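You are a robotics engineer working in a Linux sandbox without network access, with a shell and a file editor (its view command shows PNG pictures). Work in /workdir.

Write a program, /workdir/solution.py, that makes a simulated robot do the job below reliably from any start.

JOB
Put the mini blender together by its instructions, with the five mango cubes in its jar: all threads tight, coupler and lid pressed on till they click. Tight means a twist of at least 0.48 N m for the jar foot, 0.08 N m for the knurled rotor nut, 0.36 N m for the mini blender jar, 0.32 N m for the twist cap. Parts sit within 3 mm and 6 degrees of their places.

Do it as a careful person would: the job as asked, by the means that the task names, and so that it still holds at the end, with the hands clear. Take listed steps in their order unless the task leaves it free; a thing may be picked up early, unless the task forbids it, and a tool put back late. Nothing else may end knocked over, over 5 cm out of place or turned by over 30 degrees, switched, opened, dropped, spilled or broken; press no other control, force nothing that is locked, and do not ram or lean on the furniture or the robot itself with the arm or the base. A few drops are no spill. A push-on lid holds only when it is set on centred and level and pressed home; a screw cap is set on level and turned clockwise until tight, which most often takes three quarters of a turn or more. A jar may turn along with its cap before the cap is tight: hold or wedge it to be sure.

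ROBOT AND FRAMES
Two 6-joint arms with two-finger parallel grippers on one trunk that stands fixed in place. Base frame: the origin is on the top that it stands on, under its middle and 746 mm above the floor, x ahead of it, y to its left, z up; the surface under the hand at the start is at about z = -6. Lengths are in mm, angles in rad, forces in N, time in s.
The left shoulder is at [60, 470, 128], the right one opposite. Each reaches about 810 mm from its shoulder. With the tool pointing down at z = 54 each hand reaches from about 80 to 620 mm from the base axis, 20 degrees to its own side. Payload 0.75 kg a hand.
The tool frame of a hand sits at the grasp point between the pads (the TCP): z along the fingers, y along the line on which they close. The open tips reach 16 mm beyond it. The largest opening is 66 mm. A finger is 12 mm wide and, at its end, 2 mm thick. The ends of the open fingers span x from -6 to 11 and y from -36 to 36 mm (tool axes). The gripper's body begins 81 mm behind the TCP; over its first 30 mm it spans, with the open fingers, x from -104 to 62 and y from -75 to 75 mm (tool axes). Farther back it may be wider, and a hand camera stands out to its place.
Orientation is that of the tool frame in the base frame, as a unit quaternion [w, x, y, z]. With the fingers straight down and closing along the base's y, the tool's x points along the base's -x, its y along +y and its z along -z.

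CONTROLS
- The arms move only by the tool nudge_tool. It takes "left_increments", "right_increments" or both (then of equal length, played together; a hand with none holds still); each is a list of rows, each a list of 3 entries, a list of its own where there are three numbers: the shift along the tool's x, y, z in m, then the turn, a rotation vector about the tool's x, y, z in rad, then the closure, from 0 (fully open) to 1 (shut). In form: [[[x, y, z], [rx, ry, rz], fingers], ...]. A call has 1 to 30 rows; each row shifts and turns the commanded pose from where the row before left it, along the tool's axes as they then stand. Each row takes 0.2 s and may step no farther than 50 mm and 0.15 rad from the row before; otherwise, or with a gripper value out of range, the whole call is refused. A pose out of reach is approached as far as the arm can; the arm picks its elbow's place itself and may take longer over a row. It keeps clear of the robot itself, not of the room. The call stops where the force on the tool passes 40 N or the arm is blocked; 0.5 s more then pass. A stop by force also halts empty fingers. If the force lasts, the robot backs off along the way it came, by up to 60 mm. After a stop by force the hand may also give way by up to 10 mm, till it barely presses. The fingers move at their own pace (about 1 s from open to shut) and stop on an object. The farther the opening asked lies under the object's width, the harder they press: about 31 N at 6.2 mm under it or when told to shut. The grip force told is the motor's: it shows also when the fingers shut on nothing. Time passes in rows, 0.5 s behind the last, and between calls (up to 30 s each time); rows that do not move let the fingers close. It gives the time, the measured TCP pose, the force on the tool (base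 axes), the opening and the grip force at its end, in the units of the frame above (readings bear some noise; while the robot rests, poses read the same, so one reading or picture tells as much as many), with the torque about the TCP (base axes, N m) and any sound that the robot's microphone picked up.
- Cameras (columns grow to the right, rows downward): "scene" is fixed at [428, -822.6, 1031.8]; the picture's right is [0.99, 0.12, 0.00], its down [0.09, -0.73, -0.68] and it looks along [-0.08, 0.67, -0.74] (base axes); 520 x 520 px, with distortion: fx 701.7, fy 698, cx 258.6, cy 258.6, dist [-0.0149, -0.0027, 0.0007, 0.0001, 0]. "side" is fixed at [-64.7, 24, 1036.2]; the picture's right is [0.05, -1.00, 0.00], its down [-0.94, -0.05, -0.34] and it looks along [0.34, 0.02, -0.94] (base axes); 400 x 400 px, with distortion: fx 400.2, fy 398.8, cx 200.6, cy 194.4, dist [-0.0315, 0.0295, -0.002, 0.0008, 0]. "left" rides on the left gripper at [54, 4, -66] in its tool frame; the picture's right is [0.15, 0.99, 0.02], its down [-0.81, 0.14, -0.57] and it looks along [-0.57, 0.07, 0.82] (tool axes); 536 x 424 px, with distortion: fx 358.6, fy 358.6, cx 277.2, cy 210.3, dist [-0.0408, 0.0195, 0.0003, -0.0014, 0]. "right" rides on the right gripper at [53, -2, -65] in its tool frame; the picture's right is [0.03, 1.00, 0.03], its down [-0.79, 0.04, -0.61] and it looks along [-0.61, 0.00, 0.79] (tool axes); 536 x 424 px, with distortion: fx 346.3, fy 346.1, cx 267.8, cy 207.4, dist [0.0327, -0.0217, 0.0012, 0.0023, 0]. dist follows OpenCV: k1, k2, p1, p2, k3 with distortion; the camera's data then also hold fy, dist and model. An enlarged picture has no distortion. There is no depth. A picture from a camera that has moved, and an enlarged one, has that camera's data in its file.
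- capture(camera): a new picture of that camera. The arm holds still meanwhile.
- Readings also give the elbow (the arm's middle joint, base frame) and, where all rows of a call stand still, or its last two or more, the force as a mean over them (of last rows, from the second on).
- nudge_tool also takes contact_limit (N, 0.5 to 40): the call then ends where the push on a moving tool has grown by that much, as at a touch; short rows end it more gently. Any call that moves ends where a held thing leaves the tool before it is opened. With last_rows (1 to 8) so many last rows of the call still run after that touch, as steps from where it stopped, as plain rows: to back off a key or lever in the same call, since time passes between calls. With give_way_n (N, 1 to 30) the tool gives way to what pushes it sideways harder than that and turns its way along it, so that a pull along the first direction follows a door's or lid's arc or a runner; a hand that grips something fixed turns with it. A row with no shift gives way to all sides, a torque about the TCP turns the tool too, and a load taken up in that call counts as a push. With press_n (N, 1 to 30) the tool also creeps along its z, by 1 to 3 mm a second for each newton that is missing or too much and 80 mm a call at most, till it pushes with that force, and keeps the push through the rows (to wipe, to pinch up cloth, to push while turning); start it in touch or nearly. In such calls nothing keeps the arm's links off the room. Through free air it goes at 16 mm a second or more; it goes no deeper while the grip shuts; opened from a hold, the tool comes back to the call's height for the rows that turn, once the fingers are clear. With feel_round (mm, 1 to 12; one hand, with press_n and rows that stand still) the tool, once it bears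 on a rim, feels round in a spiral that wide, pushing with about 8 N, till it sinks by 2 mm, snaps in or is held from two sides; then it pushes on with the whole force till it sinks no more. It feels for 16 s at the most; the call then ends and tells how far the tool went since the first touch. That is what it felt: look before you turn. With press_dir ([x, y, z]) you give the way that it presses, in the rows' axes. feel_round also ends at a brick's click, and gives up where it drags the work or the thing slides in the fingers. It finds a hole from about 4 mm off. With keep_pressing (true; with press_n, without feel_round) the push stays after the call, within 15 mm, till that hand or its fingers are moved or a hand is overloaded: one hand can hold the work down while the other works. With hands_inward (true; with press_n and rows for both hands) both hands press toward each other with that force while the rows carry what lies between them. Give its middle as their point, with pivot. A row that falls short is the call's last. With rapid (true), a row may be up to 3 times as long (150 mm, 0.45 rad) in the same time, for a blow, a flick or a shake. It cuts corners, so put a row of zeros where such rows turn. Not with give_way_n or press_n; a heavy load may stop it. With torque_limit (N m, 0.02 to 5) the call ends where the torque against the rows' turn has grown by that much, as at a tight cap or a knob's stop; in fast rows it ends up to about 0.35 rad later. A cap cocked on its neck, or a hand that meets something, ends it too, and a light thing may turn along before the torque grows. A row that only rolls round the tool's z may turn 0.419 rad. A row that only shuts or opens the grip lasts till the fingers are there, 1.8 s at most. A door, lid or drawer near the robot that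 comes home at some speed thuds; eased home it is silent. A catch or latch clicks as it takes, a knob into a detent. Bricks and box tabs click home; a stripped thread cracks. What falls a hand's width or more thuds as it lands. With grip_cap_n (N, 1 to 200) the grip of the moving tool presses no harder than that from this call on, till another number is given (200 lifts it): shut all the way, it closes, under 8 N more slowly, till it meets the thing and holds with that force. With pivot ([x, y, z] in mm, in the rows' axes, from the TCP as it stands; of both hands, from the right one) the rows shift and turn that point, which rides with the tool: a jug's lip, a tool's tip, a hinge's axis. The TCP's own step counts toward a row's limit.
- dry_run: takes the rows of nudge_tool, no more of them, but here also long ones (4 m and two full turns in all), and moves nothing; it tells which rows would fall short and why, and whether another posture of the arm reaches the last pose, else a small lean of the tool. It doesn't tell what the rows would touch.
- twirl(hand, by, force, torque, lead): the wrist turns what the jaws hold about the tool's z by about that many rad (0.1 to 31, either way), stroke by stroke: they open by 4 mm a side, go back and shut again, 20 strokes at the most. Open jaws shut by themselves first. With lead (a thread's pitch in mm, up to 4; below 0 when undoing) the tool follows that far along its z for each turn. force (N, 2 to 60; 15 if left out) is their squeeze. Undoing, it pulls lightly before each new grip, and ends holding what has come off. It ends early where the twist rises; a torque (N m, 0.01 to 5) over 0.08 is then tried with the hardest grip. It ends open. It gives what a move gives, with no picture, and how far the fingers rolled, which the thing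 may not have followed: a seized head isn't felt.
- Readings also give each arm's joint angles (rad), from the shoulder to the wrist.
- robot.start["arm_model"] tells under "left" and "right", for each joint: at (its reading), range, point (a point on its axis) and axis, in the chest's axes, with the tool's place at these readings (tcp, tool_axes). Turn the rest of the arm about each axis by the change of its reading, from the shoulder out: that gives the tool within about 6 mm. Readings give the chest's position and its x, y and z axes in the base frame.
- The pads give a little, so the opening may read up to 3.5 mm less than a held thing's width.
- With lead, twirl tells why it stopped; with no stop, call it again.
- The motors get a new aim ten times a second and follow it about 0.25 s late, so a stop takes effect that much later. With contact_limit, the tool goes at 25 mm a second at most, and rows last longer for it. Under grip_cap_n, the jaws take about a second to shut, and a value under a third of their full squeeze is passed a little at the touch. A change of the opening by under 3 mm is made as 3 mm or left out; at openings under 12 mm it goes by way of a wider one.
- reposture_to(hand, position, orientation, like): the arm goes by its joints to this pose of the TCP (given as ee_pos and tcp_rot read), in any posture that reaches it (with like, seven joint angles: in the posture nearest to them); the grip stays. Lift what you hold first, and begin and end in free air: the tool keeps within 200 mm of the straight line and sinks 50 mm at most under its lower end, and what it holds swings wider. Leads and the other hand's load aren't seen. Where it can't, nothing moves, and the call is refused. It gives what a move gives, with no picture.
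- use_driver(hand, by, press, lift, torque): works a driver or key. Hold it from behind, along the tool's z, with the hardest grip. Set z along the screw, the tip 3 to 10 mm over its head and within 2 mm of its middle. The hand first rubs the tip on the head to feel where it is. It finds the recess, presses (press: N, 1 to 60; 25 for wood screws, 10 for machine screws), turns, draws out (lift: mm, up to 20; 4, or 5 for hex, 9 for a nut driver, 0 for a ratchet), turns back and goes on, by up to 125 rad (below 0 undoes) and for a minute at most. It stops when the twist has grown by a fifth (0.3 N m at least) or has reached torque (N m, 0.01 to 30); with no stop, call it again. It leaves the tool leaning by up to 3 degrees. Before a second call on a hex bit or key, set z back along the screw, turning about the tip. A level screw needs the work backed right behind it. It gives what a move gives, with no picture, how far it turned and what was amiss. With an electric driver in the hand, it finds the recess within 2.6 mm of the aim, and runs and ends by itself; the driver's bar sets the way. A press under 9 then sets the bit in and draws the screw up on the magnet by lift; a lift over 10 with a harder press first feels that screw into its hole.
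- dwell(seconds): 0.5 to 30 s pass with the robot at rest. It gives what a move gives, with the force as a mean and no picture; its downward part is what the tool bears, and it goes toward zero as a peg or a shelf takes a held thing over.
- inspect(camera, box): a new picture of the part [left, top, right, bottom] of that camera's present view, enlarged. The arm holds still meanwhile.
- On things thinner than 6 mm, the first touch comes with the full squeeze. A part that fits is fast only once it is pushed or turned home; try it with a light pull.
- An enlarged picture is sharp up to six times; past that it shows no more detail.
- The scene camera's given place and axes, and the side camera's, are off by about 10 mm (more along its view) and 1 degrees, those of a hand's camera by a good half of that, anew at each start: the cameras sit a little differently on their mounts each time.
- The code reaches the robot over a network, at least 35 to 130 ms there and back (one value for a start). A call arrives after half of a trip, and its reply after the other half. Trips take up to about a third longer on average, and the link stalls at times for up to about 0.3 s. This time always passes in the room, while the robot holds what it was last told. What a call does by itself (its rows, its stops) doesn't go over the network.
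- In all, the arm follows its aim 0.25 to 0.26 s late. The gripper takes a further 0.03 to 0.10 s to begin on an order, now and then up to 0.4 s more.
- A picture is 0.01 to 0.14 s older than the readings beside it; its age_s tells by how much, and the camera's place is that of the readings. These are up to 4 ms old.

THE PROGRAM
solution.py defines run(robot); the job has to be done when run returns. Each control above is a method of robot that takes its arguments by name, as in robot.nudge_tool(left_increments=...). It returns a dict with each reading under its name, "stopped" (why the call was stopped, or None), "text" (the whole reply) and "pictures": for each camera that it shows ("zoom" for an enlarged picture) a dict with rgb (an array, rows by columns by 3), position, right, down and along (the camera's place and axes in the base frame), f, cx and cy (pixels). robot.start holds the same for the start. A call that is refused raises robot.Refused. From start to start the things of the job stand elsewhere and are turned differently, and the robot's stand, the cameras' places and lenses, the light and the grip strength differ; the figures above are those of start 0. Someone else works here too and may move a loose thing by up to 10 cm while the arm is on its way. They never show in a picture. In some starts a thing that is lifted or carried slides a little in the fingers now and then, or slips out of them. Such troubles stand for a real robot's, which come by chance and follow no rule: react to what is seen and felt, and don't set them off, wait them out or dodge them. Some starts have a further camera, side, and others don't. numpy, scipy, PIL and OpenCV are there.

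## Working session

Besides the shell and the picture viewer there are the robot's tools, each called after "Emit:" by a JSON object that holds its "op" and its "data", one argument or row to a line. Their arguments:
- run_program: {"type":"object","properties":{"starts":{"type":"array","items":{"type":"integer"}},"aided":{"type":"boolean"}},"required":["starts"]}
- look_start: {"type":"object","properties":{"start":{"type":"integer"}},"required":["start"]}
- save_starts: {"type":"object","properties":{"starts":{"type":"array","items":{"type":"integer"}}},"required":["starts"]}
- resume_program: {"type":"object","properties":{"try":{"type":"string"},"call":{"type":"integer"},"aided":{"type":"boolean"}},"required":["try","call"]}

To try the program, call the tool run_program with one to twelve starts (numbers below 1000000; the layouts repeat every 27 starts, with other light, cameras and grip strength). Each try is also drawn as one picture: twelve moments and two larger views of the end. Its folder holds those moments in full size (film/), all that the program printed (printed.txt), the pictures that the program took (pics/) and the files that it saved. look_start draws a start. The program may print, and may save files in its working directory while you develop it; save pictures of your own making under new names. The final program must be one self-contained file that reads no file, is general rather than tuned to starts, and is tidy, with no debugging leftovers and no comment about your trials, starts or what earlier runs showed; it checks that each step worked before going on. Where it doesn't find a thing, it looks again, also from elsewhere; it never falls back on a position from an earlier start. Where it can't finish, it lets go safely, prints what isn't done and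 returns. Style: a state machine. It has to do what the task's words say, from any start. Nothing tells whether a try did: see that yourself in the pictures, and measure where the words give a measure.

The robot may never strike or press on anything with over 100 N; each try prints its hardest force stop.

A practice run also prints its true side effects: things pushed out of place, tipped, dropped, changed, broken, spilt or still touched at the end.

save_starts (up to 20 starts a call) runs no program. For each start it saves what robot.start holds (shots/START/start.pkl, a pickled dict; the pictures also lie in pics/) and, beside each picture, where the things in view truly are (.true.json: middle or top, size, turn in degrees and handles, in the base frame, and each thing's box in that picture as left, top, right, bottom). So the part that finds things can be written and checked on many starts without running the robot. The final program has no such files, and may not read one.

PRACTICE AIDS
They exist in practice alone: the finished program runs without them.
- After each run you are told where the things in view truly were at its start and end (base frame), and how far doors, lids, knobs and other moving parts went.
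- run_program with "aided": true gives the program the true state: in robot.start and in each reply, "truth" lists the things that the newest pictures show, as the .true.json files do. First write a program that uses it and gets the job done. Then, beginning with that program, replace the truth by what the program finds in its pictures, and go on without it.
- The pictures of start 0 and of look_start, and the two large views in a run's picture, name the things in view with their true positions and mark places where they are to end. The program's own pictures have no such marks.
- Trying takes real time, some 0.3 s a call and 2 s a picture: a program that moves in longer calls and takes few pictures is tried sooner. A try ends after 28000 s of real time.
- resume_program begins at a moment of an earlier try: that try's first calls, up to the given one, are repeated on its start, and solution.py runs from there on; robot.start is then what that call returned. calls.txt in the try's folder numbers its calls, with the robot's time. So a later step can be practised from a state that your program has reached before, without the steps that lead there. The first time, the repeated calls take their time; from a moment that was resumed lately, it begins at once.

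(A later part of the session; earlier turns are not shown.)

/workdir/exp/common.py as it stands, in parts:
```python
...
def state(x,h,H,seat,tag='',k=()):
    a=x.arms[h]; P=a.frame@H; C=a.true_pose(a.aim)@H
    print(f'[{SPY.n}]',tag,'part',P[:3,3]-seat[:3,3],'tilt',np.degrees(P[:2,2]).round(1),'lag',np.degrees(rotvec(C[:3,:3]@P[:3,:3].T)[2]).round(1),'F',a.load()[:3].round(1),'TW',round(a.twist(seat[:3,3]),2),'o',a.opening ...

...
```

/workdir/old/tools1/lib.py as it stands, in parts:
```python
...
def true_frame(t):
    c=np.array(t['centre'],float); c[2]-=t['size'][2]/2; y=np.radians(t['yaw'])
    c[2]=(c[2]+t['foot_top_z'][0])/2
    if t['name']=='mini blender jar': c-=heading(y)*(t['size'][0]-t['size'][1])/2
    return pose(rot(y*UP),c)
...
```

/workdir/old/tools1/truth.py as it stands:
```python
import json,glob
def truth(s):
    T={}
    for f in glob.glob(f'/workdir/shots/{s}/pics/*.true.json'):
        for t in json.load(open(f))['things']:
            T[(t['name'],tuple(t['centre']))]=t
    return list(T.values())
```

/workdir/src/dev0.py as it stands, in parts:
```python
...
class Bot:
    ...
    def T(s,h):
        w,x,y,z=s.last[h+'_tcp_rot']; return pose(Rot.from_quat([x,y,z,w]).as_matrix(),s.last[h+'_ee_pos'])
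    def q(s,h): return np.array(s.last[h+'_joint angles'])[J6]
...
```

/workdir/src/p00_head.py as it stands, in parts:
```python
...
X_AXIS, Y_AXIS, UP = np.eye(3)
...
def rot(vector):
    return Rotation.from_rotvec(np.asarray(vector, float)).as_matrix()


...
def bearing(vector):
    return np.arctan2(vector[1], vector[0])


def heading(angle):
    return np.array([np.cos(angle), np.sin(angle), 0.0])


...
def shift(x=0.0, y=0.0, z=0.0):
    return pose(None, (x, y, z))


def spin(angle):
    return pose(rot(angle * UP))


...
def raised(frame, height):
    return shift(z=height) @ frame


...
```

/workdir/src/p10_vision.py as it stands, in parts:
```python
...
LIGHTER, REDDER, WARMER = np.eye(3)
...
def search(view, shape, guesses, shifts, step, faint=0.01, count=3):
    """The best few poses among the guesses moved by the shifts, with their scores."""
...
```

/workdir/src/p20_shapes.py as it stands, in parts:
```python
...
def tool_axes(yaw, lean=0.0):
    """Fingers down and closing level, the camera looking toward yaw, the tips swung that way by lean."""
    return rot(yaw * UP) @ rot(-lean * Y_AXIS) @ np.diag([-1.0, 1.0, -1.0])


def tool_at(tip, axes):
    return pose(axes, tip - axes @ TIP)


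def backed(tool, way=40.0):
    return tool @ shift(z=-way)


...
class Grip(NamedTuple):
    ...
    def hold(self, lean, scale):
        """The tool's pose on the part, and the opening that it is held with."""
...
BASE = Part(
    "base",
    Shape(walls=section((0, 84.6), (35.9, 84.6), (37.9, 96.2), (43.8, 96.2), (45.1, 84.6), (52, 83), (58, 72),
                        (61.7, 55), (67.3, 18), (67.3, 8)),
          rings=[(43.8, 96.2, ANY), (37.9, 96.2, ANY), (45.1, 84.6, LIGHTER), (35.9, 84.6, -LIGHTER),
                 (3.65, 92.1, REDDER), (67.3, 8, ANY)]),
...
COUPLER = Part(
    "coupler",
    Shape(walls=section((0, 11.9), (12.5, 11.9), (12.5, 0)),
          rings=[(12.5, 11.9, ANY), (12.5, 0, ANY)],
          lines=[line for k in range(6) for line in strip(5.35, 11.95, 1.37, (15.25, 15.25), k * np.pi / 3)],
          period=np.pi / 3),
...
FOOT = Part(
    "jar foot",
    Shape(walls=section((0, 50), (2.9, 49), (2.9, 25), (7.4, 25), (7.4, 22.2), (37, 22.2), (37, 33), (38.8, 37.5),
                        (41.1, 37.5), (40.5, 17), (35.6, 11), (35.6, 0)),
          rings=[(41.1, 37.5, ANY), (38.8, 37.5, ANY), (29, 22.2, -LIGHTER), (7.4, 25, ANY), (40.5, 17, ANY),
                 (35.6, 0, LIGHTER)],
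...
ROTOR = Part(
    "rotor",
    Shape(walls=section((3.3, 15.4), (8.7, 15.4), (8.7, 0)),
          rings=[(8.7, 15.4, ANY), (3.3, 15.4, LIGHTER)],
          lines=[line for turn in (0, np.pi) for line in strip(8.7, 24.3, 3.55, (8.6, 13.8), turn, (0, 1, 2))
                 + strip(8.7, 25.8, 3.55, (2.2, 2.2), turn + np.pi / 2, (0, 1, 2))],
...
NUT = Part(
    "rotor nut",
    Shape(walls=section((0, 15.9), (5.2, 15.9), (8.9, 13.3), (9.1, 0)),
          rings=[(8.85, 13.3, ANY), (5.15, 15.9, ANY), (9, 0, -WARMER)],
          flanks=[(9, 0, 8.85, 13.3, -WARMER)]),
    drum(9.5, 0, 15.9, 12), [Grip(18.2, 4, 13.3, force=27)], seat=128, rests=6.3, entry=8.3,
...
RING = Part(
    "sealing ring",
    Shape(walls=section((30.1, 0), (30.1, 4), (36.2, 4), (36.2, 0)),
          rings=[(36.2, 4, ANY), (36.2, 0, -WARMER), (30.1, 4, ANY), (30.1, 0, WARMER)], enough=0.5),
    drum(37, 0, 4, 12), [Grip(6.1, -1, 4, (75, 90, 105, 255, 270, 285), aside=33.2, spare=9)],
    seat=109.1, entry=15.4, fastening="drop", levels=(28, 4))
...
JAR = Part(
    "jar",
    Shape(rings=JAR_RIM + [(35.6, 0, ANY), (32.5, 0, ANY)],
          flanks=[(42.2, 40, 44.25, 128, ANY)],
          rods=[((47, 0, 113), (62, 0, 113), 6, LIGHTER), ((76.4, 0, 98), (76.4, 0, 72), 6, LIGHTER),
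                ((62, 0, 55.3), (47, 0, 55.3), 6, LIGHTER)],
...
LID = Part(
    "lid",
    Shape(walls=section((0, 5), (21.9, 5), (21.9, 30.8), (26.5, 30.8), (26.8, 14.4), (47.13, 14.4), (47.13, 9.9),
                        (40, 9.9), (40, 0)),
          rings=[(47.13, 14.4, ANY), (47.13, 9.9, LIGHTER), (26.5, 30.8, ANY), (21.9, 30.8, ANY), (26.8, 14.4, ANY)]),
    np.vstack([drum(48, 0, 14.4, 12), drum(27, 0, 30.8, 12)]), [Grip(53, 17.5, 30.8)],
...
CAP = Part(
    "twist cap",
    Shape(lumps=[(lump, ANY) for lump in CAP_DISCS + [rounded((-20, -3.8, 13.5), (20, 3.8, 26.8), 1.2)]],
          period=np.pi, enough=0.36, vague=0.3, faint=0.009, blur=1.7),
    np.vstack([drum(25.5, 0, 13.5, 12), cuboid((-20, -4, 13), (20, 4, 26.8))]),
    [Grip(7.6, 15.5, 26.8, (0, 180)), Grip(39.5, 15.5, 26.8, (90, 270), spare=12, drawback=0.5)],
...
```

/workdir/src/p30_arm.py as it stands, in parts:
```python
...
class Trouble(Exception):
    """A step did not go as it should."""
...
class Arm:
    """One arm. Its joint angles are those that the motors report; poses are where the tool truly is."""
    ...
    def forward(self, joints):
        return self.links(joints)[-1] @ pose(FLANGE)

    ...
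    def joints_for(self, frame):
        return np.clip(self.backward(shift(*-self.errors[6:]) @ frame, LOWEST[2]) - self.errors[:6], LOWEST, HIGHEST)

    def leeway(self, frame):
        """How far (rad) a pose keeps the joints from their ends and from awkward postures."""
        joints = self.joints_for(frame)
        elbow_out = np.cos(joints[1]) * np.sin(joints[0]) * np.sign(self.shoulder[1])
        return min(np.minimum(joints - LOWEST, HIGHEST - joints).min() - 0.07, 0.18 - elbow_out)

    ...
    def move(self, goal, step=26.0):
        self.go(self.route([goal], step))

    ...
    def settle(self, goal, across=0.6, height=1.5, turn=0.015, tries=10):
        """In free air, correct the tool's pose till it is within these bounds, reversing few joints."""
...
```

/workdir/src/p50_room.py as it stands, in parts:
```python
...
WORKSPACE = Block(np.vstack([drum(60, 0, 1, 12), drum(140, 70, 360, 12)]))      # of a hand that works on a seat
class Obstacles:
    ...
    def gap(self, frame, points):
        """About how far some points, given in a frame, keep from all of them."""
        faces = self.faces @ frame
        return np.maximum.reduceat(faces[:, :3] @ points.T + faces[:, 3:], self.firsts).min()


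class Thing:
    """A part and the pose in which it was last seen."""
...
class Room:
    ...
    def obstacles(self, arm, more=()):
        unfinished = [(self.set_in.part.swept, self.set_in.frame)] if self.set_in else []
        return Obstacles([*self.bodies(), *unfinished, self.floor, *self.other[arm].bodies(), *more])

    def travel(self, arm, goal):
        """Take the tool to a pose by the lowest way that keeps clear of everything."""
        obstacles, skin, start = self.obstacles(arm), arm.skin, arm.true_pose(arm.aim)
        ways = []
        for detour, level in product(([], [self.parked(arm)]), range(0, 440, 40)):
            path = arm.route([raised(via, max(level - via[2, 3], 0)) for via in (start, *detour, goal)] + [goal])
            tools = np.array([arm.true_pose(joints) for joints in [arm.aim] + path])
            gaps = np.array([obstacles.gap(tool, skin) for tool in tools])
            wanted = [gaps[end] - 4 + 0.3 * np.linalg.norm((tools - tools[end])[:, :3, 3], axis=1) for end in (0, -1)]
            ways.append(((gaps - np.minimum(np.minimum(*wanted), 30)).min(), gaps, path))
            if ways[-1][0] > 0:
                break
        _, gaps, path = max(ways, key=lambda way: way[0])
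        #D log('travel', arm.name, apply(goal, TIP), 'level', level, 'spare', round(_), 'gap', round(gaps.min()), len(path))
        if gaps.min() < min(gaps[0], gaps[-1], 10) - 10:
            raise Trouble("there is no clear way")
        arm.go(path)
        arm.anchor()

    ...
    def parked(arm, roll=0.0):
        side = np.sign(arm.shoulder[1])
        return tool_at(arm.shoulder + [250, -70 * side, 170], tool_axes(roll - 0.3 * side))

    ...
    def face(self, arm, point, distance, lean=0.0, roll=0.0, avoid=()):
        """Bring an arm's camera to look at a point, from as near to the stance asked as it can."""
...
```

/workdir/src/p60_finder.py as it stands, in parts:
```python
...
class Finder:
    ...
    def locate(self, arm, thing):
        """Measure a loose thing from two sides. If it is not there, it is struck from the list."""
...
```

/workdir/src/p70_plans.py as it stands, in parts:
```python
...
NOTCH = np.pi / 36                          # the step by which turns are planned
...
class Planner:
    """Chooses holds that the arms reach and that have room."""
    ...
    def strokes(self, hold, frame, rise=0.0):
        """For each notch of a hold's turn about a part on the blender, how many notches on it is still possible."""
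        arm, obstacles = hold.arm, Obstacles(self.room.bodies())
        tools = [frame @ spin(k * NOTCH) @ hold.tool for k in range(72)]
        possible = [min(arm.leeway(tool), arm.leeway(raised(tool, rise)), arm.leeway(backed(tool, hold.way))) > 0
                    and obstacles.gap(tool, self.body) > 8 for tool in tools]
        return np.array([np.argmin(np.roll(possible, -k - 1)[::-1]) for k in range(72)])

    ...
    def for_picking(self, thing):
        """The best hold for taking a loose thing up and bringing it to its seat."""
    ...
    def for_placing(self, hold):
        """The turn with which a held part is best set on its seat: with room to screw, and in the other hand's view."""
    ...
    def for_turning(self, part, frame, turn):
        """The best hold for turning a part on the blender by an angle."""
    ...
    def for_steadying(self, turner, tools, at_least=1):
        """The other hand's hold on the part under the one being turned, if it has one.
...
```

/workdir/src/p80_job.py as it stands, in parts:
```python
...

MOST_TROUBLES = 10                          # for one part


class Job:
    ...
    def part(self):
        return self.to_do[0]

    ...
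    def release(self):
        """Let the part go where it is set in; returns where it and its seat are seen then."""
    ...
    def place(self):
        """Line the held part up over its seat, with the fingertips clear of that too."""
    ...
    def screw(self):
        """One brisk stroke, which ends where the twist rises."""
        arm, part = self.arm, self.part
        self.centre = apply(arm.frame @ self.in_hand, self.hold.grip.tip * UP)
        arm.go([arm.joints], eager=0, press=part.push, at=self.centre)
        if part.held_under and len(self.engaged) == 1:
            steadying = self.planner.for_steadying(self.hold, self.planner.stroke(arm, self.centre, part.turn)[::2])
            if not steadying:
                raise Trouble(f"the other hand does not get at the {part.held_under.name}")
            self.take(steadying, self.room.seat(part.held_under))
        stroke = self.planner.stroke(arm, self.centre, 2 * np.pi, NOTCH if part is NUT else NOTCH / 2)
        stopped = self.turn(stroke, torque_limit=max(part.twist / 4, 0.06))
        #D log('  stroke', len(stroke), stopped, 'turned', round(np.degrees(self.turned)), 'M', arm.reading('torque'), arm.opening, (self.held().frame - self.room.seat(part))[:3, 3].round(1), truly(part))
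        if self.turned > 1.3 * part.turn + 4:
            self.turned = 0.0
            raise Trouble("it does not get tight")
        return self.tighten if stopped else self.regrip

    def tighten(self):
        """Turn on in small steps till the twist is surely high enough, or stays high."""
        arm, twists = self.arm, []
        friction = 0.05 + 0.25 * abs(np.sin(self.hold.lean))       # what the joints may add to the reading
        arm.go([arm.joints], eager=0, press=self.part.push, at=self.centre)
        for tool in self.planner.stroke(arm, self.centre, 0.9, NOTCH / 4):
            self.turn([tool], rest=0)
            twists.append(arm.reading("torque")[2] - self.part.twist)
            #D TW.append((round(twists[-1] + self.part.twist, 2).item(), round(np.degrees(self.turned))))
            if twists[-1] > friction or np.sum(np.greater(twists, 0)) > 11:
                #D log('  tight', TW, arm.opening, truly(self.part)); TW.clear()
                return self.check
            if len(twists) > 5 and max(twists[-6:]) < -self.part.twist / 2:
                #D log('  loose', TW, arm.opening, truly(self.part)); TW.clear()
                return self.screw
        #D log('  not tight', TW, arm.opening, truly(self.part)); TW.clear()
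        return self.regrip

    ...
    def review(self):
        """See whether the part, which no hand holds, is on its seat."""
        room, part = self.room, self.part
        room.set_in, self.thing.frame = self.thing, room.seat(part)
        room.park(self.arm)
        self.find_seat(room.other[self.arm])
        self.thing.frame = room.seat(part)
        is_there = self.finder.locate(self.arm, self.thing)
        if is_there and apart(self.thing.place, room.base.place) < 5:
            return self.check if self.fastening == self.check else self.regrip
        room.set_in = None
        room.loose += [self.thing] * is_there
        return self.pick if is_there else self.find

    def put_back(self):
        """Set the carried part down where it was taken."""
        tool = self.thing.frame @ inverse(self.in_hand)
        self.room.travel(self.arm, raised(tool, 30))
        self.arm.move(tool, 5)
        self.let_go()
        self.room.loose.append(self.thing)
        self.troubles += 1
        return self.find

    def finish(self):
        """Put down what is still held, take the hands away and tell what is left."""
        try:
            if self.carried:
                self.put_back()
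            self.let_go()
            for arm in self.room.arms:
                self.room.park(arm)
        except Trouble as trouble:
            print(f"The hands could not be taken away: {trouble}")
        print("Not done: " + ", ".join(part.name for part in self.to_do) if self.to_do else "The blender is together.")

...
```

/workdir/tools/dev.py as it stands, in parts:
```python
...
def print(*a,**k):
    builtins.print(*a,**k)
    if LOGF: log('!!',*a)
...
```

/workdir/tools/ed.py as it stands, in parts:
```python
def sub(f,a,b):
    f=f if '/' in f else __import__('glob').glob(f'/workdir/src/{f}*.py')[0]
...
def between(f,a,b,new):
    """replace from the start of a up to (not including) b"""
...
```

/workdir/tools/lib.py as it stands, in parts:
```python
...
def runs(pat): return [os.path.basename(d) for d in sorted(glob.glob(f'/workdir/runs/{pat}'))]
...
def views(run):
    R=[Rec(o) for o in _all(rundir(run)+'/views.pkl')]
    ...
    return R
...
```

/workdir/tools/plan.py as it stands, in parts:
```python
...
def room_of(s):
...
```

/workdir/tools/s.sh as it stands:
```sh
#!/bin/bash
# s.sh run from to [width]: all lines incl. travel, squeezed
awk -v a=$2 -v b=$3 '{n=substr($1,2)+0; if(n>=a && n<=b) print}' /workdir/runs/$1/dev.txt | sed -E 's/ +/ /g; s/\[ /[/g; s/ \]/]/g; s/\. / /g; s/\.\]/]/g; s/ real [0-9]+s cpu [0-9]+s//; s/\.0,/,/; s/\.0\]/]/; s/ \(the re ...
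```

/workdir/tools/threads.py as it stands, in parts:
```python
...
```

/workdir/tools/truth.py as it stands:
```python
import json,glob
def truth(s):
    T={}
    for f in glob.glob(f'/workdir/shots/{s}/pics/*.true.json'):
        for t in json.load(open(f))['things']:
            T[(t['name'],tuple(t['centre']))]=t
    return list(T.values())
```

```bash
cd /workdir && cat > tools/walk.py <<'E'
import sys,glob,re,numpy as np
for d in sorted(glob.glob(f'/workdir/runs/{sys.argv[1]}*')):
    last=None; state=''; out={}
    for l in open(d+'/dev.txt'):
        if '==' in l: state=l.split('== ')[1].split(' sim')[0]
        m=re.search(r'base yaw (-?\d+) tilt \d+ \[(.*?)\]',l)
        if m:
            v=np.array([float(m[1])]+[float(x) for x in m[2].split(',')])
            if last is not None:
                dv=v-last; dv[0]=(dv[0]+180)%360-180
                out[state.split(':')[0]]=out.get(state.split(':')[0],0)+dv
            last=v
    print(d[-11:],{k:v.astype(int).tolist() for k,v in out.items() if np.abs(v).max()>3})
E
python3 tools/walk.py 05[34]; for d in runs/05[34]*; do awk -v d=$d '/==/{s=$3" "$4" "$5} /travel/{for(i=1;i<=NF;i++) if($i=="gap" && $(i+1)<-4) print d,$1,s,"spare",$(i-1),"gap",$(i+1)}' $d/dev.txt; done | sed 's/runs.//; s/ sim//' | head -50
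```

```text
053_start12 {}
053_start13 {'jar': [-3, -4, 1]}
053_start14 {}
053_start16 {'jar': [-4, 2, 3]}
053_start18 {'jar': [-12, -11, 1]}
053_start20 {'jar foot': [-5, 3, 3], 'jar': [-12, 7, 7]}
053_start22 {'jar foot': [-6, 0, 4]}
053_start25 {}
053_start27 {'jar': [-4, -3, 0]}
053_start33 {'jar': [-5, -5, 0]}
053_start36 {}
053_start61 {'jar': [-5, 3, -4]}
054_start42 {'jar': [-11, 7, -10]}
054_start48 {}
054_start50 {'jar foot': [-4, -3, -1], 'jar': [-18, -18, -4]}
054_start54 {}
054_start55 {'twist cap': [-15, -8, 12]}
054_start57 {'jar foot': [-1, -7, 5]}
054_start58 {'jar': [-13, -13, -1]}
054_start60 {'jar foot': [-5, 5, 0]}
054_start64 {'jar foot': [-55, 37, 30]}
054_start73 {}
054_start78 {}
054_start80 {'jar foot': [-21, -13, 7]}
054_start55 [532] jar:place 929s spare -12 gap -5
054_start55 [896] twist cap:screw spare -21 gap -25
054_start55 [920] twist cap:screw spare -12 gap -48
054_start55 [946] twist cap:screw spare -22 gap -40
054_start55 [971] twist cap:screw spare -23 gap -42
054_start55 [994] twist cap:screw spare -21 gap -42
054_start55 [1023] twist cap:screw spare -2 gap -58
054_start55 [1060] :finish 1833s spare -7 gap -56
```

```bash
cd /workdir && for r in 054_start64 054_start80; do a=$(grep "== jar foot:lower" runs/$r/dev.txt | head -1 | sed -E 's/\[([0-9]+)\].*/\1/'); b=$(grep "== jar foot:go_on" runs/$r/dev.txt | head -1 | sed -E 's/\[([0-9]+)\].*/\1/'); awk -v a=$a -v b=$b '{n=substr($1,2)+0; if(n>=a && n<=b) print}' runs/$r/dev.txt | grep -e plan -e stroke -e tight -e loose -e gripped | sed -E 's/ +/ /g; s/\), \(/ /g; s/, /@/g' ; done; for r in 054_start50 054_start58; do a=$(grep "== jar:lower" runs/$r/dev.txt | head -1 | sed -E 's/\[([0-9]+)\].*/\1/'); b=$(grep "== jar:go_on" runs/$r/dev.txt | head -1 | sed -E 's/\[([0-9]+)\].*/\1/');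 awk -v a=$a -v b=$b '{n=substr($1,2)+0; if(n>=a && n<=b) print}' runs/$r/dev.txt | grep -e plan -e stroke -e tight -e loose -e gripped | sed -E 's/ +/ /g; s/\), \(/ /g; s/, /@/g' ; done; python3 tools/threads.py 054
```

```text
[173] plan turn jar foot left lean 0.4 grip 76 merit 1.6999999999999997
[181] gripped 57.3 58.2 [ 0.4 -0.3 1.6] [-0.3 -0.3 1.4]
[184] stroke 61 stopped in row 24 (left hand): the torque grew by the amount asked; the commanded pose is now the measured one turned 130 M [-0.09 -0.11 0.01] 57.9 [28.6 20.8 0.1] TRUE [ 0. 0. -1.6] yaw -91 tilt 0 base yaw 156 tilt 0 [408.0@54.0]
[184] == jar foot:tighten sim 346s real 453s cpu 53s
[195] not tight [(0.5@130 0.44@131 0.45@132 0.39@133 0.41@134 0.52@135 0.22@137 0.37@138 0.43@139 0.4@140)] 57.9 TRUE [ 1. 0. -2.1] yaw -102 tilt 1 base yaw 146 tilt 1 [418.0@56.0]
[202] plan turn jar foot left lean 0.4 grip 76 merit 0.5
[214] gripped 58.5 58.2 [ 0.5 0.5 -1.1] [-0.1 0.3 0.4]
[216] stroke 31 stopped in row 2 (left hand): the torque grew by the amount asked; the commanded pose is now the measured one turned 141 M [ 0.05 0.7 -0.44] 58.8 [ 0.4 0.1 -0.5] TRUE [ 0. 0. -1.6] yaw -103 tilt 0 base yaw 145 tilt 0 [417.0@57.0]
[216] == jar foot:tighten sim 385s real 497s cpu 56s
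[223] tight [(0.59@141 0.62@142 0.64@143 0.6@144 0.64@145 0.74@146)] 58.8 TRUE [ 1. 0. -1.6] yaw -107 tilt 1 base yaw 140 tilt 1 [417.0@61.0]
[174] plan turn jar foot left lean 0.4 grip 76 merit 1.6999999999999997
[183] gripped 59.4 58.8 [-0.2 0.2 0. ] [ 0.2 -0.2 0.7]
[186] stroke 109 stopped in row 7 (left hand): the torque grew by the amount asked; the commanded pose is now the measured one turned 90 M [-0.21 0.12 -0.15] 59.6 [-6.7 0.9 0.2] TRUE [ 0. 0. -1.9] yaw -155 tilt 0 base yaw -143 tilt 0 [319.0@58.0]
[186] == jar foot:tighten sim 356s real 467s cpu 54s
[205] tight [(0.39@90 0.17@92 0.28@92 0.39@94 0.44@95 0.45@96 0.53@98 0.58@99 0.59@99 0.58@101 0.6@102 0.58@103 0.67@104 0.61@106 0.51@107 0.68@108 0.69@109 0.75@110)] 60.5 TRUE [ 0. 0. -1.9] yaw -175 tilt 0 base yaw -157 tilt 0 [313.0@64.0]
[591] plan turn jar left lean 0.6 grip 82.4 merit 1.2816615649929117
[602] gripped 48.4 46.4 [-0.3 -0.3 -1.9] [ 0.3 0.1 -1.9]
[604] stroke 54 stopped in row 4 (left hand): the torque grew by the amount asked; the commanded pose is now the measured one turned 9 M [-0.15 0.01 -0.15] 48.4 [-1.2 1.5 3.5] TRUE [-1.4 0.6 3. ] yaw 7 tilt 0 base yaw -26 tilt 0 [374.0@23.0]
[604] == jar:tighten sim 1080s real 1519s cpu 145s
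[637] loose [(0.31@9 0.28@11 0.29@12 0.29@13 0.28@15 0.25@16 0.26@17 0.23@19 0.23@20 0.28@21 0.24@22 0.23@24 0.27@25 0.27@27 0.25@28 0.25@29 0.21@31 0.24@32 0.27@33 0.2@34 0.21@36 0.2@37 0.19@38 0.24@39 0.23@40 0.23@42 0.16@43 0.19@44 0.14@46 0.15@47 0.14@48 0.18@50)] 48.9 TRUE [-0.4 -0.4 2.5] yaw -33 tilt 0 base yaw -37 tilt 0 [363.0@21.0]
[640] stroke 36 None turned 140 M [ 0.18 -0.81 0.27] 49.4 [-9.8 -1.4 2.7] TRUE [ 0.6 -0.6 1.5] yaw -123 tilt 0 base yaw -37 tilt 0 [363.0@21.0]
[646] plan turn jar left lean 0.6 grip 82.4 merit 1.3689280275926285
[656] gripped 49.1 46.4 [-0.1 -0. -0.7] [-1. -1.2 -1.5]
[659] stroke 57 None turned 283 M [ 0.02 -0.21 0.19] 49.9 [0.6 2.3 1.1] TRUE [ 0. -0.4 0. ] yaw 96 tilt 0 base yaw -37 tilt 0 [363.0@21.0]
[665] plan turn jar left lean 0.3 grip 82.4 merit 0.5099310885968813
[683] gripped 48.9 53.0 [-0.1 -2.2 4. ] [ 0.5 -1.3 3.3]
[685] stroke 37 stopped in row 4 (left hand): the torque grew by the amount asked; the commanded pose is now the measured one turned 286 M [-0.25 0.1 -0.17] 48.9 [-0.5 2.8 0.4] TRUE [-0.3 -0.5 0. ] yaw 92 tilt 0 base yaw -37 tilt 0 [363.0@21.0]
[685] == jar:tighten sim 1211s real 1721s cpu 151s
[695] tight [(0.12@286 0.24@288 0.23@289 0.25@290 0.29@291 0.39@292 0.49@293 0.43@294 0.69@294)] 49.4 TRUE [-0. -0.4 0. ] yaw 84 tilt 0 base yaw -41 tilt 0 [359.0@20.0]
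[508] plan turn jar left lean 0.5 grip 82.4 merit 1.8679938779914944
[517] gripped 47.7 48.2 [-0. -1.1 -1.8] [ 0.3 -0.3 -0.5]
[519] stroke 66 stopped in row 3 (left hand): the torque grew by the amount asked; the commanded pose is now the measured one turned 5 M [ 0.07 0.23 -0.05] 48.0 [-0.1 0.6 1.6] TRUE [0.6 0.2 2.6] yaw -140 tilt 0 base yaw 142 tilt 0 [366.0@54.0]
[519] == jar:tighten sim 992s real 1398s cpu 140s
[540] loose [(0.2@6 0.24@7 0.18@9 0.24@9 0.28@11 0.23@12 0.25@13 0.27@15 0.23@16 0.2@17 0.19@19 0.25@20 0.23@21 0.23@22 0.21@24 0.2@25 0.21@26 0.19@28 0.2@29 0.15@30)] 48.2 TRUE [0.3 0.2 2.6] yaw -164 tilt 0 base yaw 142 tilt 0 [366.0@54.0]
[542] stroke 55 stopped in row 3 (left hand): the torque grew by the amount asked; the commanded pose is now the measured one turned 35 M [0.32 0.14 0.07] 48.2 [-2.9 1. 2.2] TRUE [-0.3 0.3 1.6] yaw -170 tilt 0 base yaw 141 tilt 0 [365.0@54.0]
[542] == jar:tighten sim 1011s real 1435s cpu 140s
[549] loose [(0.17@36 0.2@37 0.18@39 0.2@40 0.16@41 0.16@42)] 48.4 TRUE [-1. 1.3 2.1] yaw -176 tilt 1 base yaw 141 tilt 1 [365.0@54.0]
[552] stroke 51 None turned 170 M [-0.15 -0.7 0.27] 48.6 [-5. 0.3 1.3] TRUE [-0.3 -0.9 1.1] yaw 57 tilt 0 base yaw 136 tilt 0 [361.0@53.0]
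[559] plan turn jar left lean 0.5 grip 82.4 merit 1.9552603405912108
[568] gripped 44.7 48.2 [-1.3 -1.4 1.8] [-1.3 -1.1 3.2]
[570] stroke 69 stopped in row 3 (left hand): the torque grew by the amount asked; the commanded pose is now the measured one turned 172 M [-0.14 -0.17 -0.13] 45.5 [1.1 0.2 1.2] TRUE [-0.9 0.4 1.1] yaw 55 tilt 0 base yaw 137 tilt 0 [361.0@53.0]
[570] == jar:tighten sim 1068s real 1529s cpu 145s
[594] loose [(0.22@174 0.22@174 0.24@176 0.26@177 0.27@178 0.29@179 0.23@180 0.25@182 0.21@183 0.29@184 0.24@185 0.25@187 0.23@188 0.27@188 0.24@190 0.24@192 0.23@192 0.21@194 0.22@195 0.16@197 0.21@198 0.18@199 0.21@200)] 46.0 TRUE [-0.8 0.1 0.6] yaw 28 tilt 1 base yaw 137 tilt 0 [360.0@54.0]
[596] stroke 57 stopped in row 3 (left hand): the torque grew by the amount asked; the commanded pose is now the measured one turned 205 M [ 0.02 0.12 -0.14] 46.0 [-1.8 0.7 1.4] TRUE [-0.5 0.6 0.6] yaw 23 tilt 1 base yaw 137 tilt 0 [360.0@54.0]
[596] == jar:tighten sim 1090s real 1578s cpu 145s
[604] loose [(0.26@206 0.2@207 0.15@209 0.18@209 0.16@211 0.17@212 0.19@213)] 46.2 TRUE [-2.3 0.8 1.1] yaw 16 tilt 1 base yaw 137 tilt 1 [360.0@54.0]
[606] stroke 53 stopped in row 3 (left hand): the torque grew by the amount asked; the commanded pose is now the measured one turned 219 M [0.44 0.17 0.09] 46.6 [-4.8 2.5 2.5] TRUE [-2.7 1.7 1.1] yaw 10 tilt 1 base yaw 137 tilt 1 [360.0@54.0]
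[606] == jar:tighten sim 1099s real 1600s cpu 145s
[613] loose [(0.17@219 0.17@220 0.18@222 0.16@223 0.16@224 0.11@225)] 46.9 TRUE [-3. 1.7 0.6] yaw 4 tilt 1 base yaw 137 tilt 1 [360.0@54.0]
[615] stroke 49 stopped in row 26 (left hand): the torque grew by the amount asked; the commanded pose is now the measured one turned 290 M [ 0.35 0.15 -0.24] 47.3 [-8. 1.7 1.7] TRUE [-0.2 0.6 -0.4] yaw -61 tilt 0 base yaw 129 tilt 0 [353.0@53.0]
[615] == jar:tighten sim 1115s real 1644s cpu 145s
[618] tight [(0.35@291 0.62@291)] 47.3 TRUE [ 0.4 0.9 -0.4] yaw -63 tilt 0 base yaw 129 tilt 0 [353.0@53.0]
054_start42 jar foot 88/90 | jar 275/275 | twist cap 72/72
054_start48 jar foot 89/90
054_start50 jar foot 91/92 | jar 275/274 | twist cap 71/71
054_start54 jar foot 90/90 | jar 275/275 | twist cap 71/71
054_start55 jar foot 85/86 | jar 274/275 | twist cap 73/73
054_start57 jar foot 94/94 | jar 276/275 | twist cap 72/72
054_start58 jar foot 88/88 | jar 275/274 | twist cap 72/72
054_start60 jar foot 91/91 | jar 275/275 | twist cap 71/71
054_start64 jar foot 90/91 | jar 273/274 | twist cap 72/72
054_start73 jar foot 92/92 | jar 273/274 | twist cap 72/72
054_start78 jar foot 91/91 | jar 274/274 | twist cap 72/72
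054_start80 jar foot 89/89 | jar 289/289 | twist cap 73/73
```

```bash
cd /workdir && cat tools/way.py; for n in 895 919 1022; do ls runs/054_start55/ck | grep -x $n.pkl; python3 tools/way.py 054_start55:$n 2>&1 | tail -8; done; tools/s.sh 054_start55 1020 1100 170 | grep -v -e face -e measure | head -30
```

```text
# way.py run call: which obstacle limits the first travel after a checkpoint
exec(open('/workdir/tools/lib.py').read())
class Stop(Exception): pass
def travel(self,arm,goal):
    bodies=[*self.bodies(),self.floor,*self.other[arm].bodies()]
    names=['side','side','trunk','turret','turret','leaflet']+[p.name for p in self.built]+['loose '+t.part.name for t in self.loose]+['floor']+['other hand']*6
    skin,start=arm.skin,arm.true_pose(arm.aim); print(' start',start[:3,3],arm.aim,'goal',goal[:3,3],arm.joints_for(goal),'other',self.other[arm].frame[:3,3])
    for detour,level in product(([],[self.parked(arm)]),(0,200,280,320,360,400)):
        path=arm.route([raised(via,max(level-via[2,3],0)) for via in (start,*detour,goal)]+[goal])
        tools=np.array([arm.true_pose(j) for j in [arm.aim]+path])
        G=np.array([[Obstacles([b]).gap(t,skin) for b in bodies] for t in tools]); gaps=G.min(1)
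        wanted=[gaps[e]-4+.3*np.linalg.norm((tools-tools[e])[:,:3,3],axis=1) for e in(0,-1)]
        s=gaps-np.minimum(np.minimum(*wanted),30); k=s.argmin()
        print('  ',len(detour),level,'spare',round(s[k]),'gap',round(gaps[k]),names[G[k].argmin()],f'{k}/{len(path)}',tools[k][:3,3].round(),'ends',gaps[[0,-1]].round())
    raise Stop
Room.travel=travel
for a in sys.argv[1:]:
    r,n=a.split(':'); n=max(c for c in (int(os.path.basename(f)[:-4]) for f in glob.glob(rundir(r)+'/ck/*')) if c<=int(n))
    job,state=_U(open(f'{rundir(r)}/ck/{n}.pkl','rb')).load(); print(r,n,job.part.name,state)
    try: getattr(job,state)()
    except Stop: pass
895.pkl
  File "/workdir/src/p30_arm.py", line 192, in go
    stopped = self.send(path, **options)
  File "/workdir/src/p30_arm.py", line 170, in send
    reply = self.link.call("nudge_tool", **{f"{self.name}_increments": rows[first:first + 30]}, **options)
  File "/workdir/src/p30_arm.py", line 26, in call
    except self.robot.Refused as refusal:
           ^^^^^^^^^^^^^^^^^^
AttributeError: 'NoneType' object has no attribute 'Refused'
919.pkl
  File "/workdir/src/p30_arm.py", line 192, in go
    stopped = self.send(path, **options)
  File "/workdir/src/p30_arm.py", line 170, in send
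    reply = self.link.call("nudge_tool", **{f"{self.name}_increments": rows[first:first + 30]}, **options)
  File "/workdir/src/p30_arm.py", line 26, in call
    except self.robot.Refused as refusal:
           ^^^^^^^^^^^^^^^^^^
AttributeError: 'NoneType' object has no attribute 'Refused'
1022.pkl
  File "/workdir/src/p30_arm.py", line 192, in go
    stopped = self.send(path, **options)
  File "/workdir/src/p30_arm.py", line 170, in send
    reply = self.link.call("nudge_tool", **{f"{self.name}_increments": rows[first:first + 30]}, **options)
  File "/workdir/src/p30_arm.py", line 26, in call
    except self.robot.Refused as refusal:
           ^^^^^^^^^^^^^^^^^^
AttributeError: 'NoneType' object has no attribute 'Refused'
[1022] gripped 7.3 7.5 [-1.3 0.6 0.9] [-1.2 0.3 0.9]
[1022] == twist cap:screw sim 1778s
[1023] travel right [205.79 82.69 283.29] level 400 spare -2 gap -58 34
[1027] take lid at [309.4 99.9 230] off [0.4 -2.1 4] 0.76
[1043] gripped 51.8 52.2 [6.1 -3.1 -1.9] [2.9 -1.1 -3]
[1044] == twist cap:tighten sim 1816s
[1049] tight [(0.16, 76), (0.36, 76), (0.37, 76), (0.46, 77)] 7.6 TRUE [1 1 0.4] yaw 7 tilt 0 base yaw 82 tilt 0 [309, 102] lid yaw 103
[1049] == twist cap:check sim 1820s
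[1059] == twist cap:go_on sim 1833s
[1059] == :finish sim 1833s
[1059] travel left [309.8 400 298] level 320 spare 1 gap 18 16
[1060] travel right [309.8 -400 298] level 400 spare -7 gap -56 20
[1062] !! The blender is together.
```

```bash
cd /workdir && sed -i 's/^Room.travel=travel/Room.travel=travel; Arm.send=lambda *a,**k:None/' tools/way.py; for n in 895 919 1022; do python3 tools/way.py 054_start55:$n 2>&1 | awk 'NR<=3 || NR==8 || NR==14'; done; cat tools/plan.py
```

```text
054_start55 895 twist cap screw
 start [226.48 -87.92 390.85] [ 1.12 -1.56  1.18  0.12  1.23  0.07] goal [198.83  87.77 285.61] [ 1.63 -0.56  0.39 -1.18  1.69 -1.66] other [318.24  89.8  279.75]
   0 0 spare -21 gap -20 trunk 15/20 [243.  54. 312.] ends [ 77. -14.]
   0 400 spare -70 gap -56 trunk 21/27 [221.  42. 379.] ends [ 77. -14.]
   1 400 spare -63 gap -51 trunk 35/39 [202.  49. 377.] ends [ 77. -14.]
054_start55 919 twist cap screw
 start [240.13 -66.99 354.16] [ 1.1  -1.57  1.36  0.13  0.97  0.06] goal [197.23  79.27 284.02] [ 1.63 -0.72  0.68 -1.17  1.58 -1.54] other [313.34  88.39 280.71]
   0 0 spare -12 gap -48 trunk 16/18 [219.  66. 292.] ends [ 59. -40.]
   0 400 spare -53 gap -65 trunk 24/30 [209.  57. 388.] ends [ 59. -40.]
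   1 400 spare -47 gap -60 trunk 39/44 [199.  59. 388.] ends [ 59. -40.]
054_start55 1022 twist cap screw
 start [216.26 -90.17 427.29] [ 1.14 -1.45  0.88  0.12  1.51  0.08] goal [188.24  90.26 283.91] [ 1.65 -0.65  0.57 -1.17  1.61 -1.59] other [313.07 101.28 278.75]
   0 0 spare -22 gap -37 trunk 15/19 [226.  53. 314.] ends [102. -28.]
   0 400 spare -67 gap -66 trunk 20/26 [209.  51. 387.] ends [102. -28.]
   1 400 spare -57 gap -55 trunk 34/39 [222.  44. 383.] ends [102. -28.]
# offline planner check on saved starts
exec(open('/workdir/tools/lib.py').read())
def room_of(s):
    start=pickle.load(open(f'/workdir/shots/{s}/start.pkl','rb'))
    room=Room(Link(types.SimpleNamespace(start=start))); T=truth(s); T=T if isinstance(T,list) else [x for v in T.values() for x in (v if isinstance(v,list) else [v])]
    inv={v:k for k,v in TRUE.items()}
    things=[Thing(inv[t['name']],true_frame(t)) for t in T if t['name'] in inv]
    b=[t for t in things if t.part is BASE][0]; b.frame=shift(*b.place)
    room.base=b; room.built=[BASE]; room.table=b.place[2]; room.loose=[t for t in things if t is not b]
    room.survey.values[0]=SC[s%27]; room.floor=TRAYS,shift(z=room.table); room.fixtures.append((LEAFLET,b.frame))
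    return room
if __name__=='__main__':
  for s in eval(sys.argv[1]):
    room=room_of(s); P=Planner(room); out=[]
    for part in STEPS:
        th=[t for t in room.loose if t.part is part]
        if not th: out.append(part.name[:3]+' ?'); continue
        try:
            h=P.for_picking(th[0]); part is CUBE or P.for_placing(h); room.loose.remove(th[0])
            txt=f'{part.name.split()[-1][:4]} {h.arm.name[0]}{h.lean:.1f}'+'*'*part.grips.index(h.grip)
            if part.turn:
                txt+=f'/{P.strokes(h,room.seat(part),part.entry+4).max()*5}'
                g=P.for_turning(part,room.seat(part),part.turn); txt+=f'>{g.arm.name[0]}{g.lean:.1f}/{P.strokes(g,room.seat(part))[0]*5}'
            if part is CAP:
                for hh,F in ((h,room.seat(part)@P.for_placing(h)),(g,room.seat(part))):
                    hh.arm.aim=hh.arm.joints_for(F@hh.tool); room.other[hh.arm].bodies=lambda:[(TRAYS,np.eye(4))]
                    tools=P.stroke(hh.arm,F[:3,3],part.turn); st=P.for_steadying(LID,hh,tools)
                    room.other[hh.arm].bodies=lambda:[(b,room.seat(LID)@st.tool) for b in fingers(53)+HAND_BODY]
                    hh.arm.jaws=0; room.arms[0].link.readings[hh.arm.name+'_opening']=hh.opening
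                    txt+=f' [{st.lean:.1f} {len(P.stroke(hh.arm,F[:3,3],part.turn))*5}]'
            if part is CUBE:
                g=P.for_filling(h.arm,h.opening+6); txt+=f'>{g.lean:.1f}'+'*'*MOUTH.index(g.grip)
            if part not in (COUPLER,ROTOR,RING): out.append(txt.replace('cube ','').replace('0.','.'))
        except Trouble as t: out.append(f'!!{part.name}:{t}')
        if part is not CUBE: room.built.append(part)
    print(s,' '.join(out),flush=True)
```

```bash
cd /workdir && cat > /tmp/a.py <<'E'
exec(open('/workdir/tools/lib.py').read())
S=[]
for r in runs('054*'):
    for o in views(r):
        if o.kind is RING:
            t=true_frame(o.truth['sealing ring'])
            S.append((round(o.found.support,2),r[-2:],o.n,o.state,o.hand,(o.found.place-t[:3,3]).round(1)))
for s in sorted(S,key=lambda s:s[0])[:30]: print(*s)
E
python3 /tmp/a.py
```

```text
0.38 48 595 review left [  20.9 -109.2  119.9]
0.4 48 631 check right [-4.7  4.6  1.1]
0.42 48 591 review left [  21.1 -104.6  111.7]
0.43 48 593 review left [  10.1 -105.9  119.9]
0.43 48 664 check right [-3.7 -4.1  7.2]
0.46 48 697 check right [-3.4 -4.   7. ]
0.47 48 585 check right [  0.4   6.2 -42.4]
0.48 48 642 check right [0.1 2.4 2.7]
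0.49 48 675 check right [-0.2  2.1  2.8]
0.52 48 686 check right [0.7 3.1 2.5]
0.52 48 719 check right [0.7 3.2 2.5]
0.56 48 583 check left [ -6.    0.8 -45.6]
0.68 48 648 review left [-1.7 -1.6  4.8]
0.68 48 659 review left [-1.6 -1.5  4.7]
0.68 48 681 review left [-1.5 -1.6  5. ]
0.69 48 637 review left [-1.4 -1.8  4.8]
0.69 48 670 review left [-1.6 -1.6  4.9]
0.69 48 672 review left [-2.3 -1.1  7.2]
0.69 48 692 review left [-1.7 -1.4  4.8]
0.69 48 703 review left [-1.5 -1.5  4.6]
0.69 48 714 review left [-1.8 -1.5  4.7]
0.7 48 661 review left [-2.8 -1.1  7.6]
0.71 48 650 review left [-2.6 -1.1  7.4]
0.71 48 683 review left [-2.5 -1.3  7.5]
0.71 48 705 review left [-2.5 -1.   7.3]
0.72 48 629 check left [-1.3 -1.1  5.3]
0.72 48 639 review left [-2.3 -1.3  7.7]
0.72 48 716 review left [-2.6 -1.1  7.5]
0.73 48 694 review left [-2.5 -1.1  7.2]
0.73 60 452 check left [ 3.2 -2.1 -0.2]
```

```bash
cd /workdir && cp -r src old/src054 && cat > /tmp/e.py <<'E'
exec(open('/workdir/tools/ed.py').read())
sub('p20',"(30.1, 0, WARMER)], enough=0.5),","(30.1, 0, WARMER)], enough=0.62),")
sub('p20',"aside=33.2, spare=9)],","aside=33.2, spare=9, force=10)],")
sub('p50',"if gaps.min() < min(gaps[0], gaps[-1], 10) - 10:","if gaps.min() < min(gaps[0], max(gaps[-1], 0), 10) - 10:")
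between('p70',"        tools = [frame @ spin(k * NOTCH) @ hold.tool for k in range(72)]","        return np.array([np.argmin",'''        tools = [frame @ spin(k * NOTCH) @ hold.tool for k in range(72)]
        possible = [all(arm.leeway(via) > 0 and obstacles.gap(via, self.body) > 8
                        for via in (tool, raised(tool, rise), backed(tool, hold.way))) for tool in tools]
''')
sub('p80',"""        stroke = self.planner.stroke(arm, self.centre, 2 * np.pi, NOTCH if part is NUT else NOTCH / 2)
""","""        free = part.turn - LAST_TURN
        stroke = self.planner.stroke(arm, self.centre, max(free - self.turned, LAST_TURN) + NOTCH,
                                     NOTCH if part is NUT else NOTCH / 2)
""")
sub('p80',"return self.tighten if stopped else self.regrip","return self.tighten if stopped or self.turned > free - NOTCH else self.regrip")
sub('p80','"""One brisk stroke, which ends where the twist rises."""','"""One brisk stroke, which ends where the twist rises or is about to."""')
sub('p80',"self.planner.stroke(arm, self.centre, 0.9, NOTCH / 4)","self.planner.stroke(arm, self.centre, 1.4, NOTCH / 4)")
sub('p80',"""MOST_TROUBLES = 10                          # for one part
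""","""MOST_TROUBLES = 10                          # for one part
LAST_TURN = 0.55                            # the end of a thread, which is turned slowly
""")
between('p80',"        is_there = self.finder.locate(self.arm, self.thing)","    def put_back",'''        is_there = self.finder.locate(self.arm, self.thing)
        offset = (self.thing.frame - room.seat(part))[:3, 3]
        if is_there and np.hypot(*offset[:2]) < 5 and offset[2] < part.rests + 5:
            return self.check if self.fastening == self.check else self.regrip
        if is_there and part is RING:
            return self.brush_in
        room.set_in = None
        room.loose += [self.thing] * is_there
        return self.pick if is_there else self.find

    def brush_in(self):
        """With the tips of the shut fingers, push the ring off the rim that it has come to lie on."""
        room, arm = self.room, self.arm
        found, seat = self.release()
        out = heading(bearing(found.place - seat.place))
        tip = seat.place + ((RING.girth + 11) * out + RING.entry * UP) * room.scale
        lean = rot(-0.3 * heading(bearing(tip - arm.shoulder) + np.pi / 2))
        tool = max((tool_at(tip, lean @ tool_axes(bearing(out) + side * np.pi / 2)) for side in (1, -1)), key=arm.leeway)
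        arm.jaws = 0
        room.travel(arm, raised(tool, 35))
        for height in (3.5, 2):
            arm.move(raised(tool, height), 6)
            arm.settle(raised(tool, height), 1, 0.8)
            arm.move(shift(*-10 * out) @ raised(tool, height), 3)
        arm.move(raised(tool, 35), 8)
        return self.review

''')
E
python3 /tmp/e.py; cat tools/ed.py; sed -n '/def screw/,/def tighten/p' src/p80_job.py
cat > tools/cap.py <<'E'
# offline check of the cap's holds: layouts x base offsets
import sys; _a=sys.argv; __name__='x'
exec(open('/workdir/tools/plan.py').read())
def put(arm,tool,opening):
    arm.aim=arm.joints_for(tool); F=arm.forward(arm.aim); R=arm.link.readings; arm.jaws=opening
    R[arm.name+'_ee_pos']=F[:3,3]; R[arm.name+'_tcp_rot']=np.roll(Rotation.from_matrix(F[:3,:3]).as_quat(),1); R[arm.name+'_opening']=opening
Arm.go=lambda s,path,**k: put(s,s.forward(path[-1]),s.jaws) if len(path) else None
Arm.anchor=lambda s:None
rng=np.random.default_rng(int(_a[3]) if len(_a)>3 else 0)
for s in eval(_a[1]):
    room=room_of(s); P=Planner(room); d=float(_a[2])*heading(rng.uniform(0,7)); room.base.frame=shift(*d)@room.base.frame
    room.built=[BASE,COUPLER,FOOT,ROTOR,NUT,RING,JAR,LID]; room.loose=[t for t in room.loose if t.part is CAP]; seat=room.seat(CAP); out=[]
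    def attempt(h,F,thing):
        o=room.other[h.arm]; put(h.arm,room.parked(h.arm),66); put(o,room.parked(o),66)
        room.face(o,seat[:3,3]+10*UP,320,.5,avoid=[(WORKSPACE,shift(*p+15*UP)) for p in (seat[:3,3],thing)])
        put(h.arm,F@h.tool,h.opening)
        st=P.for_steadying(h,P.stroke(h.arm,F[:3,3],CAP.turn)[::2])
        if not st: raise Trouble('no steadying')
        o.jaws=st.loose; room.travel(o,backed(room.seat(LID)@st.tool,st.way)); put(o,room.seat(LID)@st.tool,53)
        return f'{h.arm.name[0]}{h.lean:.1f}/{st.lean:.1f}:{len(P.stroke(h.arm,F[:3,3],CAP.turn))*5}'.replace('0.','.')
    try:
        th=room.loose[0] if room.loose else Thing(CAP,shift(400,-270,0)); h=P.for_picking(th); room.loose=[]; out.append(attempt(h,seat@P.for_placing(h),th.place))
    except Trouble as t: out.append(f'!!{t}')
    for yaw in (0,45,90,135):
        F=seat@spin(np.radians(yaw))
        try: out.append(attempt(P.for_turning(CAP,F,.7),F,seat[:3,3]))
        except Trouble as t: out.append(f'!!{t}')
    print(s,room.base.place[:2].round(),' '.join(out),flush=True)
E
(timeout 560 python3 tools/cap.py "range(0,27,2)" 0 > /tmp/c0.txt &) ; timeout 560 python3 tools/cap.py "range(1,27,2)" 0 > /tmp/c1.txt; sleep 10; cat /tmp/c0.txt /tmp/c1.txt | sort -n
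```

```text
def sub(f,a,b):
    f=f if '/' in f else __import__('glob').glob(f'/workdir/src/{f}*.py')[0]
    s=open(f).read(); assert s.count(a)==1,(f,a,s.count(a)); open(f,'w').write(s.replace(a,b))
def between(f,a,b,new):
    """replace from the start of a up to (not including) b"""
    f=f if '/' in f else __import__('glob').glob(f'/workdir/src/{f}*.py')[0]
    s=open(f).read(); assert s.count(a)==1,(f,a,s.count(a)); i=s.index(a); j=s.index(b,i+1) if b else len(s); open(f,'w').write(s[:i]+new+s[j:])
    def screw(self):
        """One brisk stroke, which ends where the twist rises or is about to."""
        arm, part = self.arm, self.part
        self.centre = apply(arm.frame @ self.in_hand, self.hold.grip.tip * UP)
        arm.go([arm.joints], eager=0, press=part.push, at=self.centre)
        if part.held_under and len(self.engaged) == 1:
            steadying = self.planner.for_steadying(self.hold, self.planner.stroke(arm, self.centre, part.turn)[::2])
            if not steadying:
                raise Trouble(f"the other hand does not get at the {part.held_under.name}")
            self.take(steadying, self.room.seat(part.held_under))
        free = part.turn - LAST_TURN
        stroke = self.planner.stroke(arm, self.centre, max(free - self.turned, LAST_TURN) + NOTCH,
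                                     NOTCH if part is NUT else NOTCH / 2)
        stopped = self.turn(stroke, torque_limit=max(part.twist / 4, 0.06))
        #D log('  stroke', len(stroke), stopped, 'turned', round(np.degrees(self.turned)), 'M', arm.reading('torque'), arm.opening, (self.held().frame - self.room.seat(part))[:3, 3].round(1), truly(part))
        if self.turned > 1.3 * part.turn + 4:
            self.turned = 0.0
            raise Trouble("it does not get tight")
        return self.tighten if stopped or self.turned > free - NOTCH else self.regrip

    def tighten(self):
0 [422.  70.] r.9/-1.1:55 l.6/-1.3:105 l.6/-1.3:65 l.6/-1.3:105 l.6/-1.1:65
1 [315.  88.] r.8/-1.3:85 l.1/-1.3:105 l.4/-1.3:105 l-.1/-1.3:105 l.1/-1.3:105
2 [383.  36.] r.8/-1.1:90 l.6/-1.3:105 r-.7/-1.3:30 r.7/-1.1:75 l.5/-.9:65
3 [307. -11.] r.6/-1.3:105 r.4/-1.3:85 r.5/-1.1:50 r.4/-1.1:85 l.5/-.9:70
4 [367.  54.] r.8/-1.3:85 l.5/-1.1:105 r-.7/-1.3:25 r.7/-.9:70 l.4/-1.1:75
5 [353.  67.] r.8/-1.1:80 l.4/-1.1:105 l.3/-1.3:80 r.7/-.9:60 l.3/-1.1:80
6 [320.  39.] r.8/-1.1:105 l.4/-1.1:105 r-.6/-1.3:35 r.5/-.9:70 l.3/-1.1:90
7 [294. -11.] r.5/-1.1:105 r.3/-1.3:85 r-.4/-1.1:50 r.3/-1.1:85 l.4/-.9:70
8 [280. -47.] r.3/-1.3:105 r.2/-1.3:105 r-.3/-1.3:75 r.2/-1.3:105 r-.3/-1.1:60
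9 [342. -32.] r.6/-1.3:105 r.4/-1.3:90 r.5/-1.3:55 r.4/-1.1:90 l.6/-.9:60
10 [380.  32.] r.8/-1.3:100 l.6/-1.3:105 r-.8/-1.1:40 r.6/-.9:65 l.5/-.9:65
11 [376.   7.] r.8/-1.3:105 l.7/-1.3:105 r-.6/-1.1:40 r.6/-1.1:80 l.6/-.9:65
12 [289. -16.] r.5/-1.3:105 r.3/-1.3:85 r-.5/-1.3:55 r.3/-1.1:85 l.5/-.9:75
13 [326.  17.] r.7/-1.1:80 l.6/-1.3:105 r-.5/-1.1:35 r.5/-1.1:80 l.4/-1.1:75
14 [315.   7.] r.8/-1.1:75 l-.6/-1.1:50 l.4/-1.3:70 r.4/-.9:70 l.4/-.9:70
15 [353. -34.] r.5/-1.3:105 r.4/-1.3:90 r-.5/-1.3:55 r.4/-1.1:90 l.7/-.9:60
16 [319.   2.] r.7/-1.3:105 l.7/-1.3:105 r-.5/-1.3:45 r.4/-.9:75 l.4/-.9:65
17 [355.  78.] r.9/-1.1:90 l.3/-1.3:105 r.8/-.9:25 l-.3/-1.1:50 l.2/-1.3:90
18 [321.  50.] r.7/-1.3:95 l.3/-1.3:105 r-.7/-1.3:35 l-.3/-1.1:55 l.2/-1.3:95
19 [393.  46.] r.7/-.9:60 l.6/-1.3:105 r.8/-1.1:30 r.7/-.9:65 l.5/-.9:65
20 [355.  43.] r.8/-1.3:95 l.5/-1.1:105 l.3/-1.3:55 r.7/-.9:70 l.4/-.9:70
21 [412.  37.] r.7/-1.1:55 l.7/-1.3:105 r-.7/-1.1:25 r.8/-1.3:75 l.6/-.9:60
22 [329.  12.] r.7/-1.3:105 l.6/-1.1:105 l.4/-1.3:65 r.5/-.9:80 l.4/-.9:65
23 [379.  25.] r.8/-1.3:95 l.7/-1.3:105 r-.8/-1.1:40 r.7/-1.3:75 l.5/-.9:60
24 [356.  20.] r.7/-1.3:100 l.7/-1.3:105 r-.7/-1.1:40 r.6/-1.1:75 l.5/-.9:65
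25 [357.  54.] r.8/-1.3:90 l.5/-1.1:105 l.3/-1.3:65 r.7/-.9:70 l.4/-.9:75
26 [326.  58.] r.8/-1.3:95 l.3/-1.3:105 r-.6/-.9:25 r.6/-.9:65 l.2/-1.3:95
```

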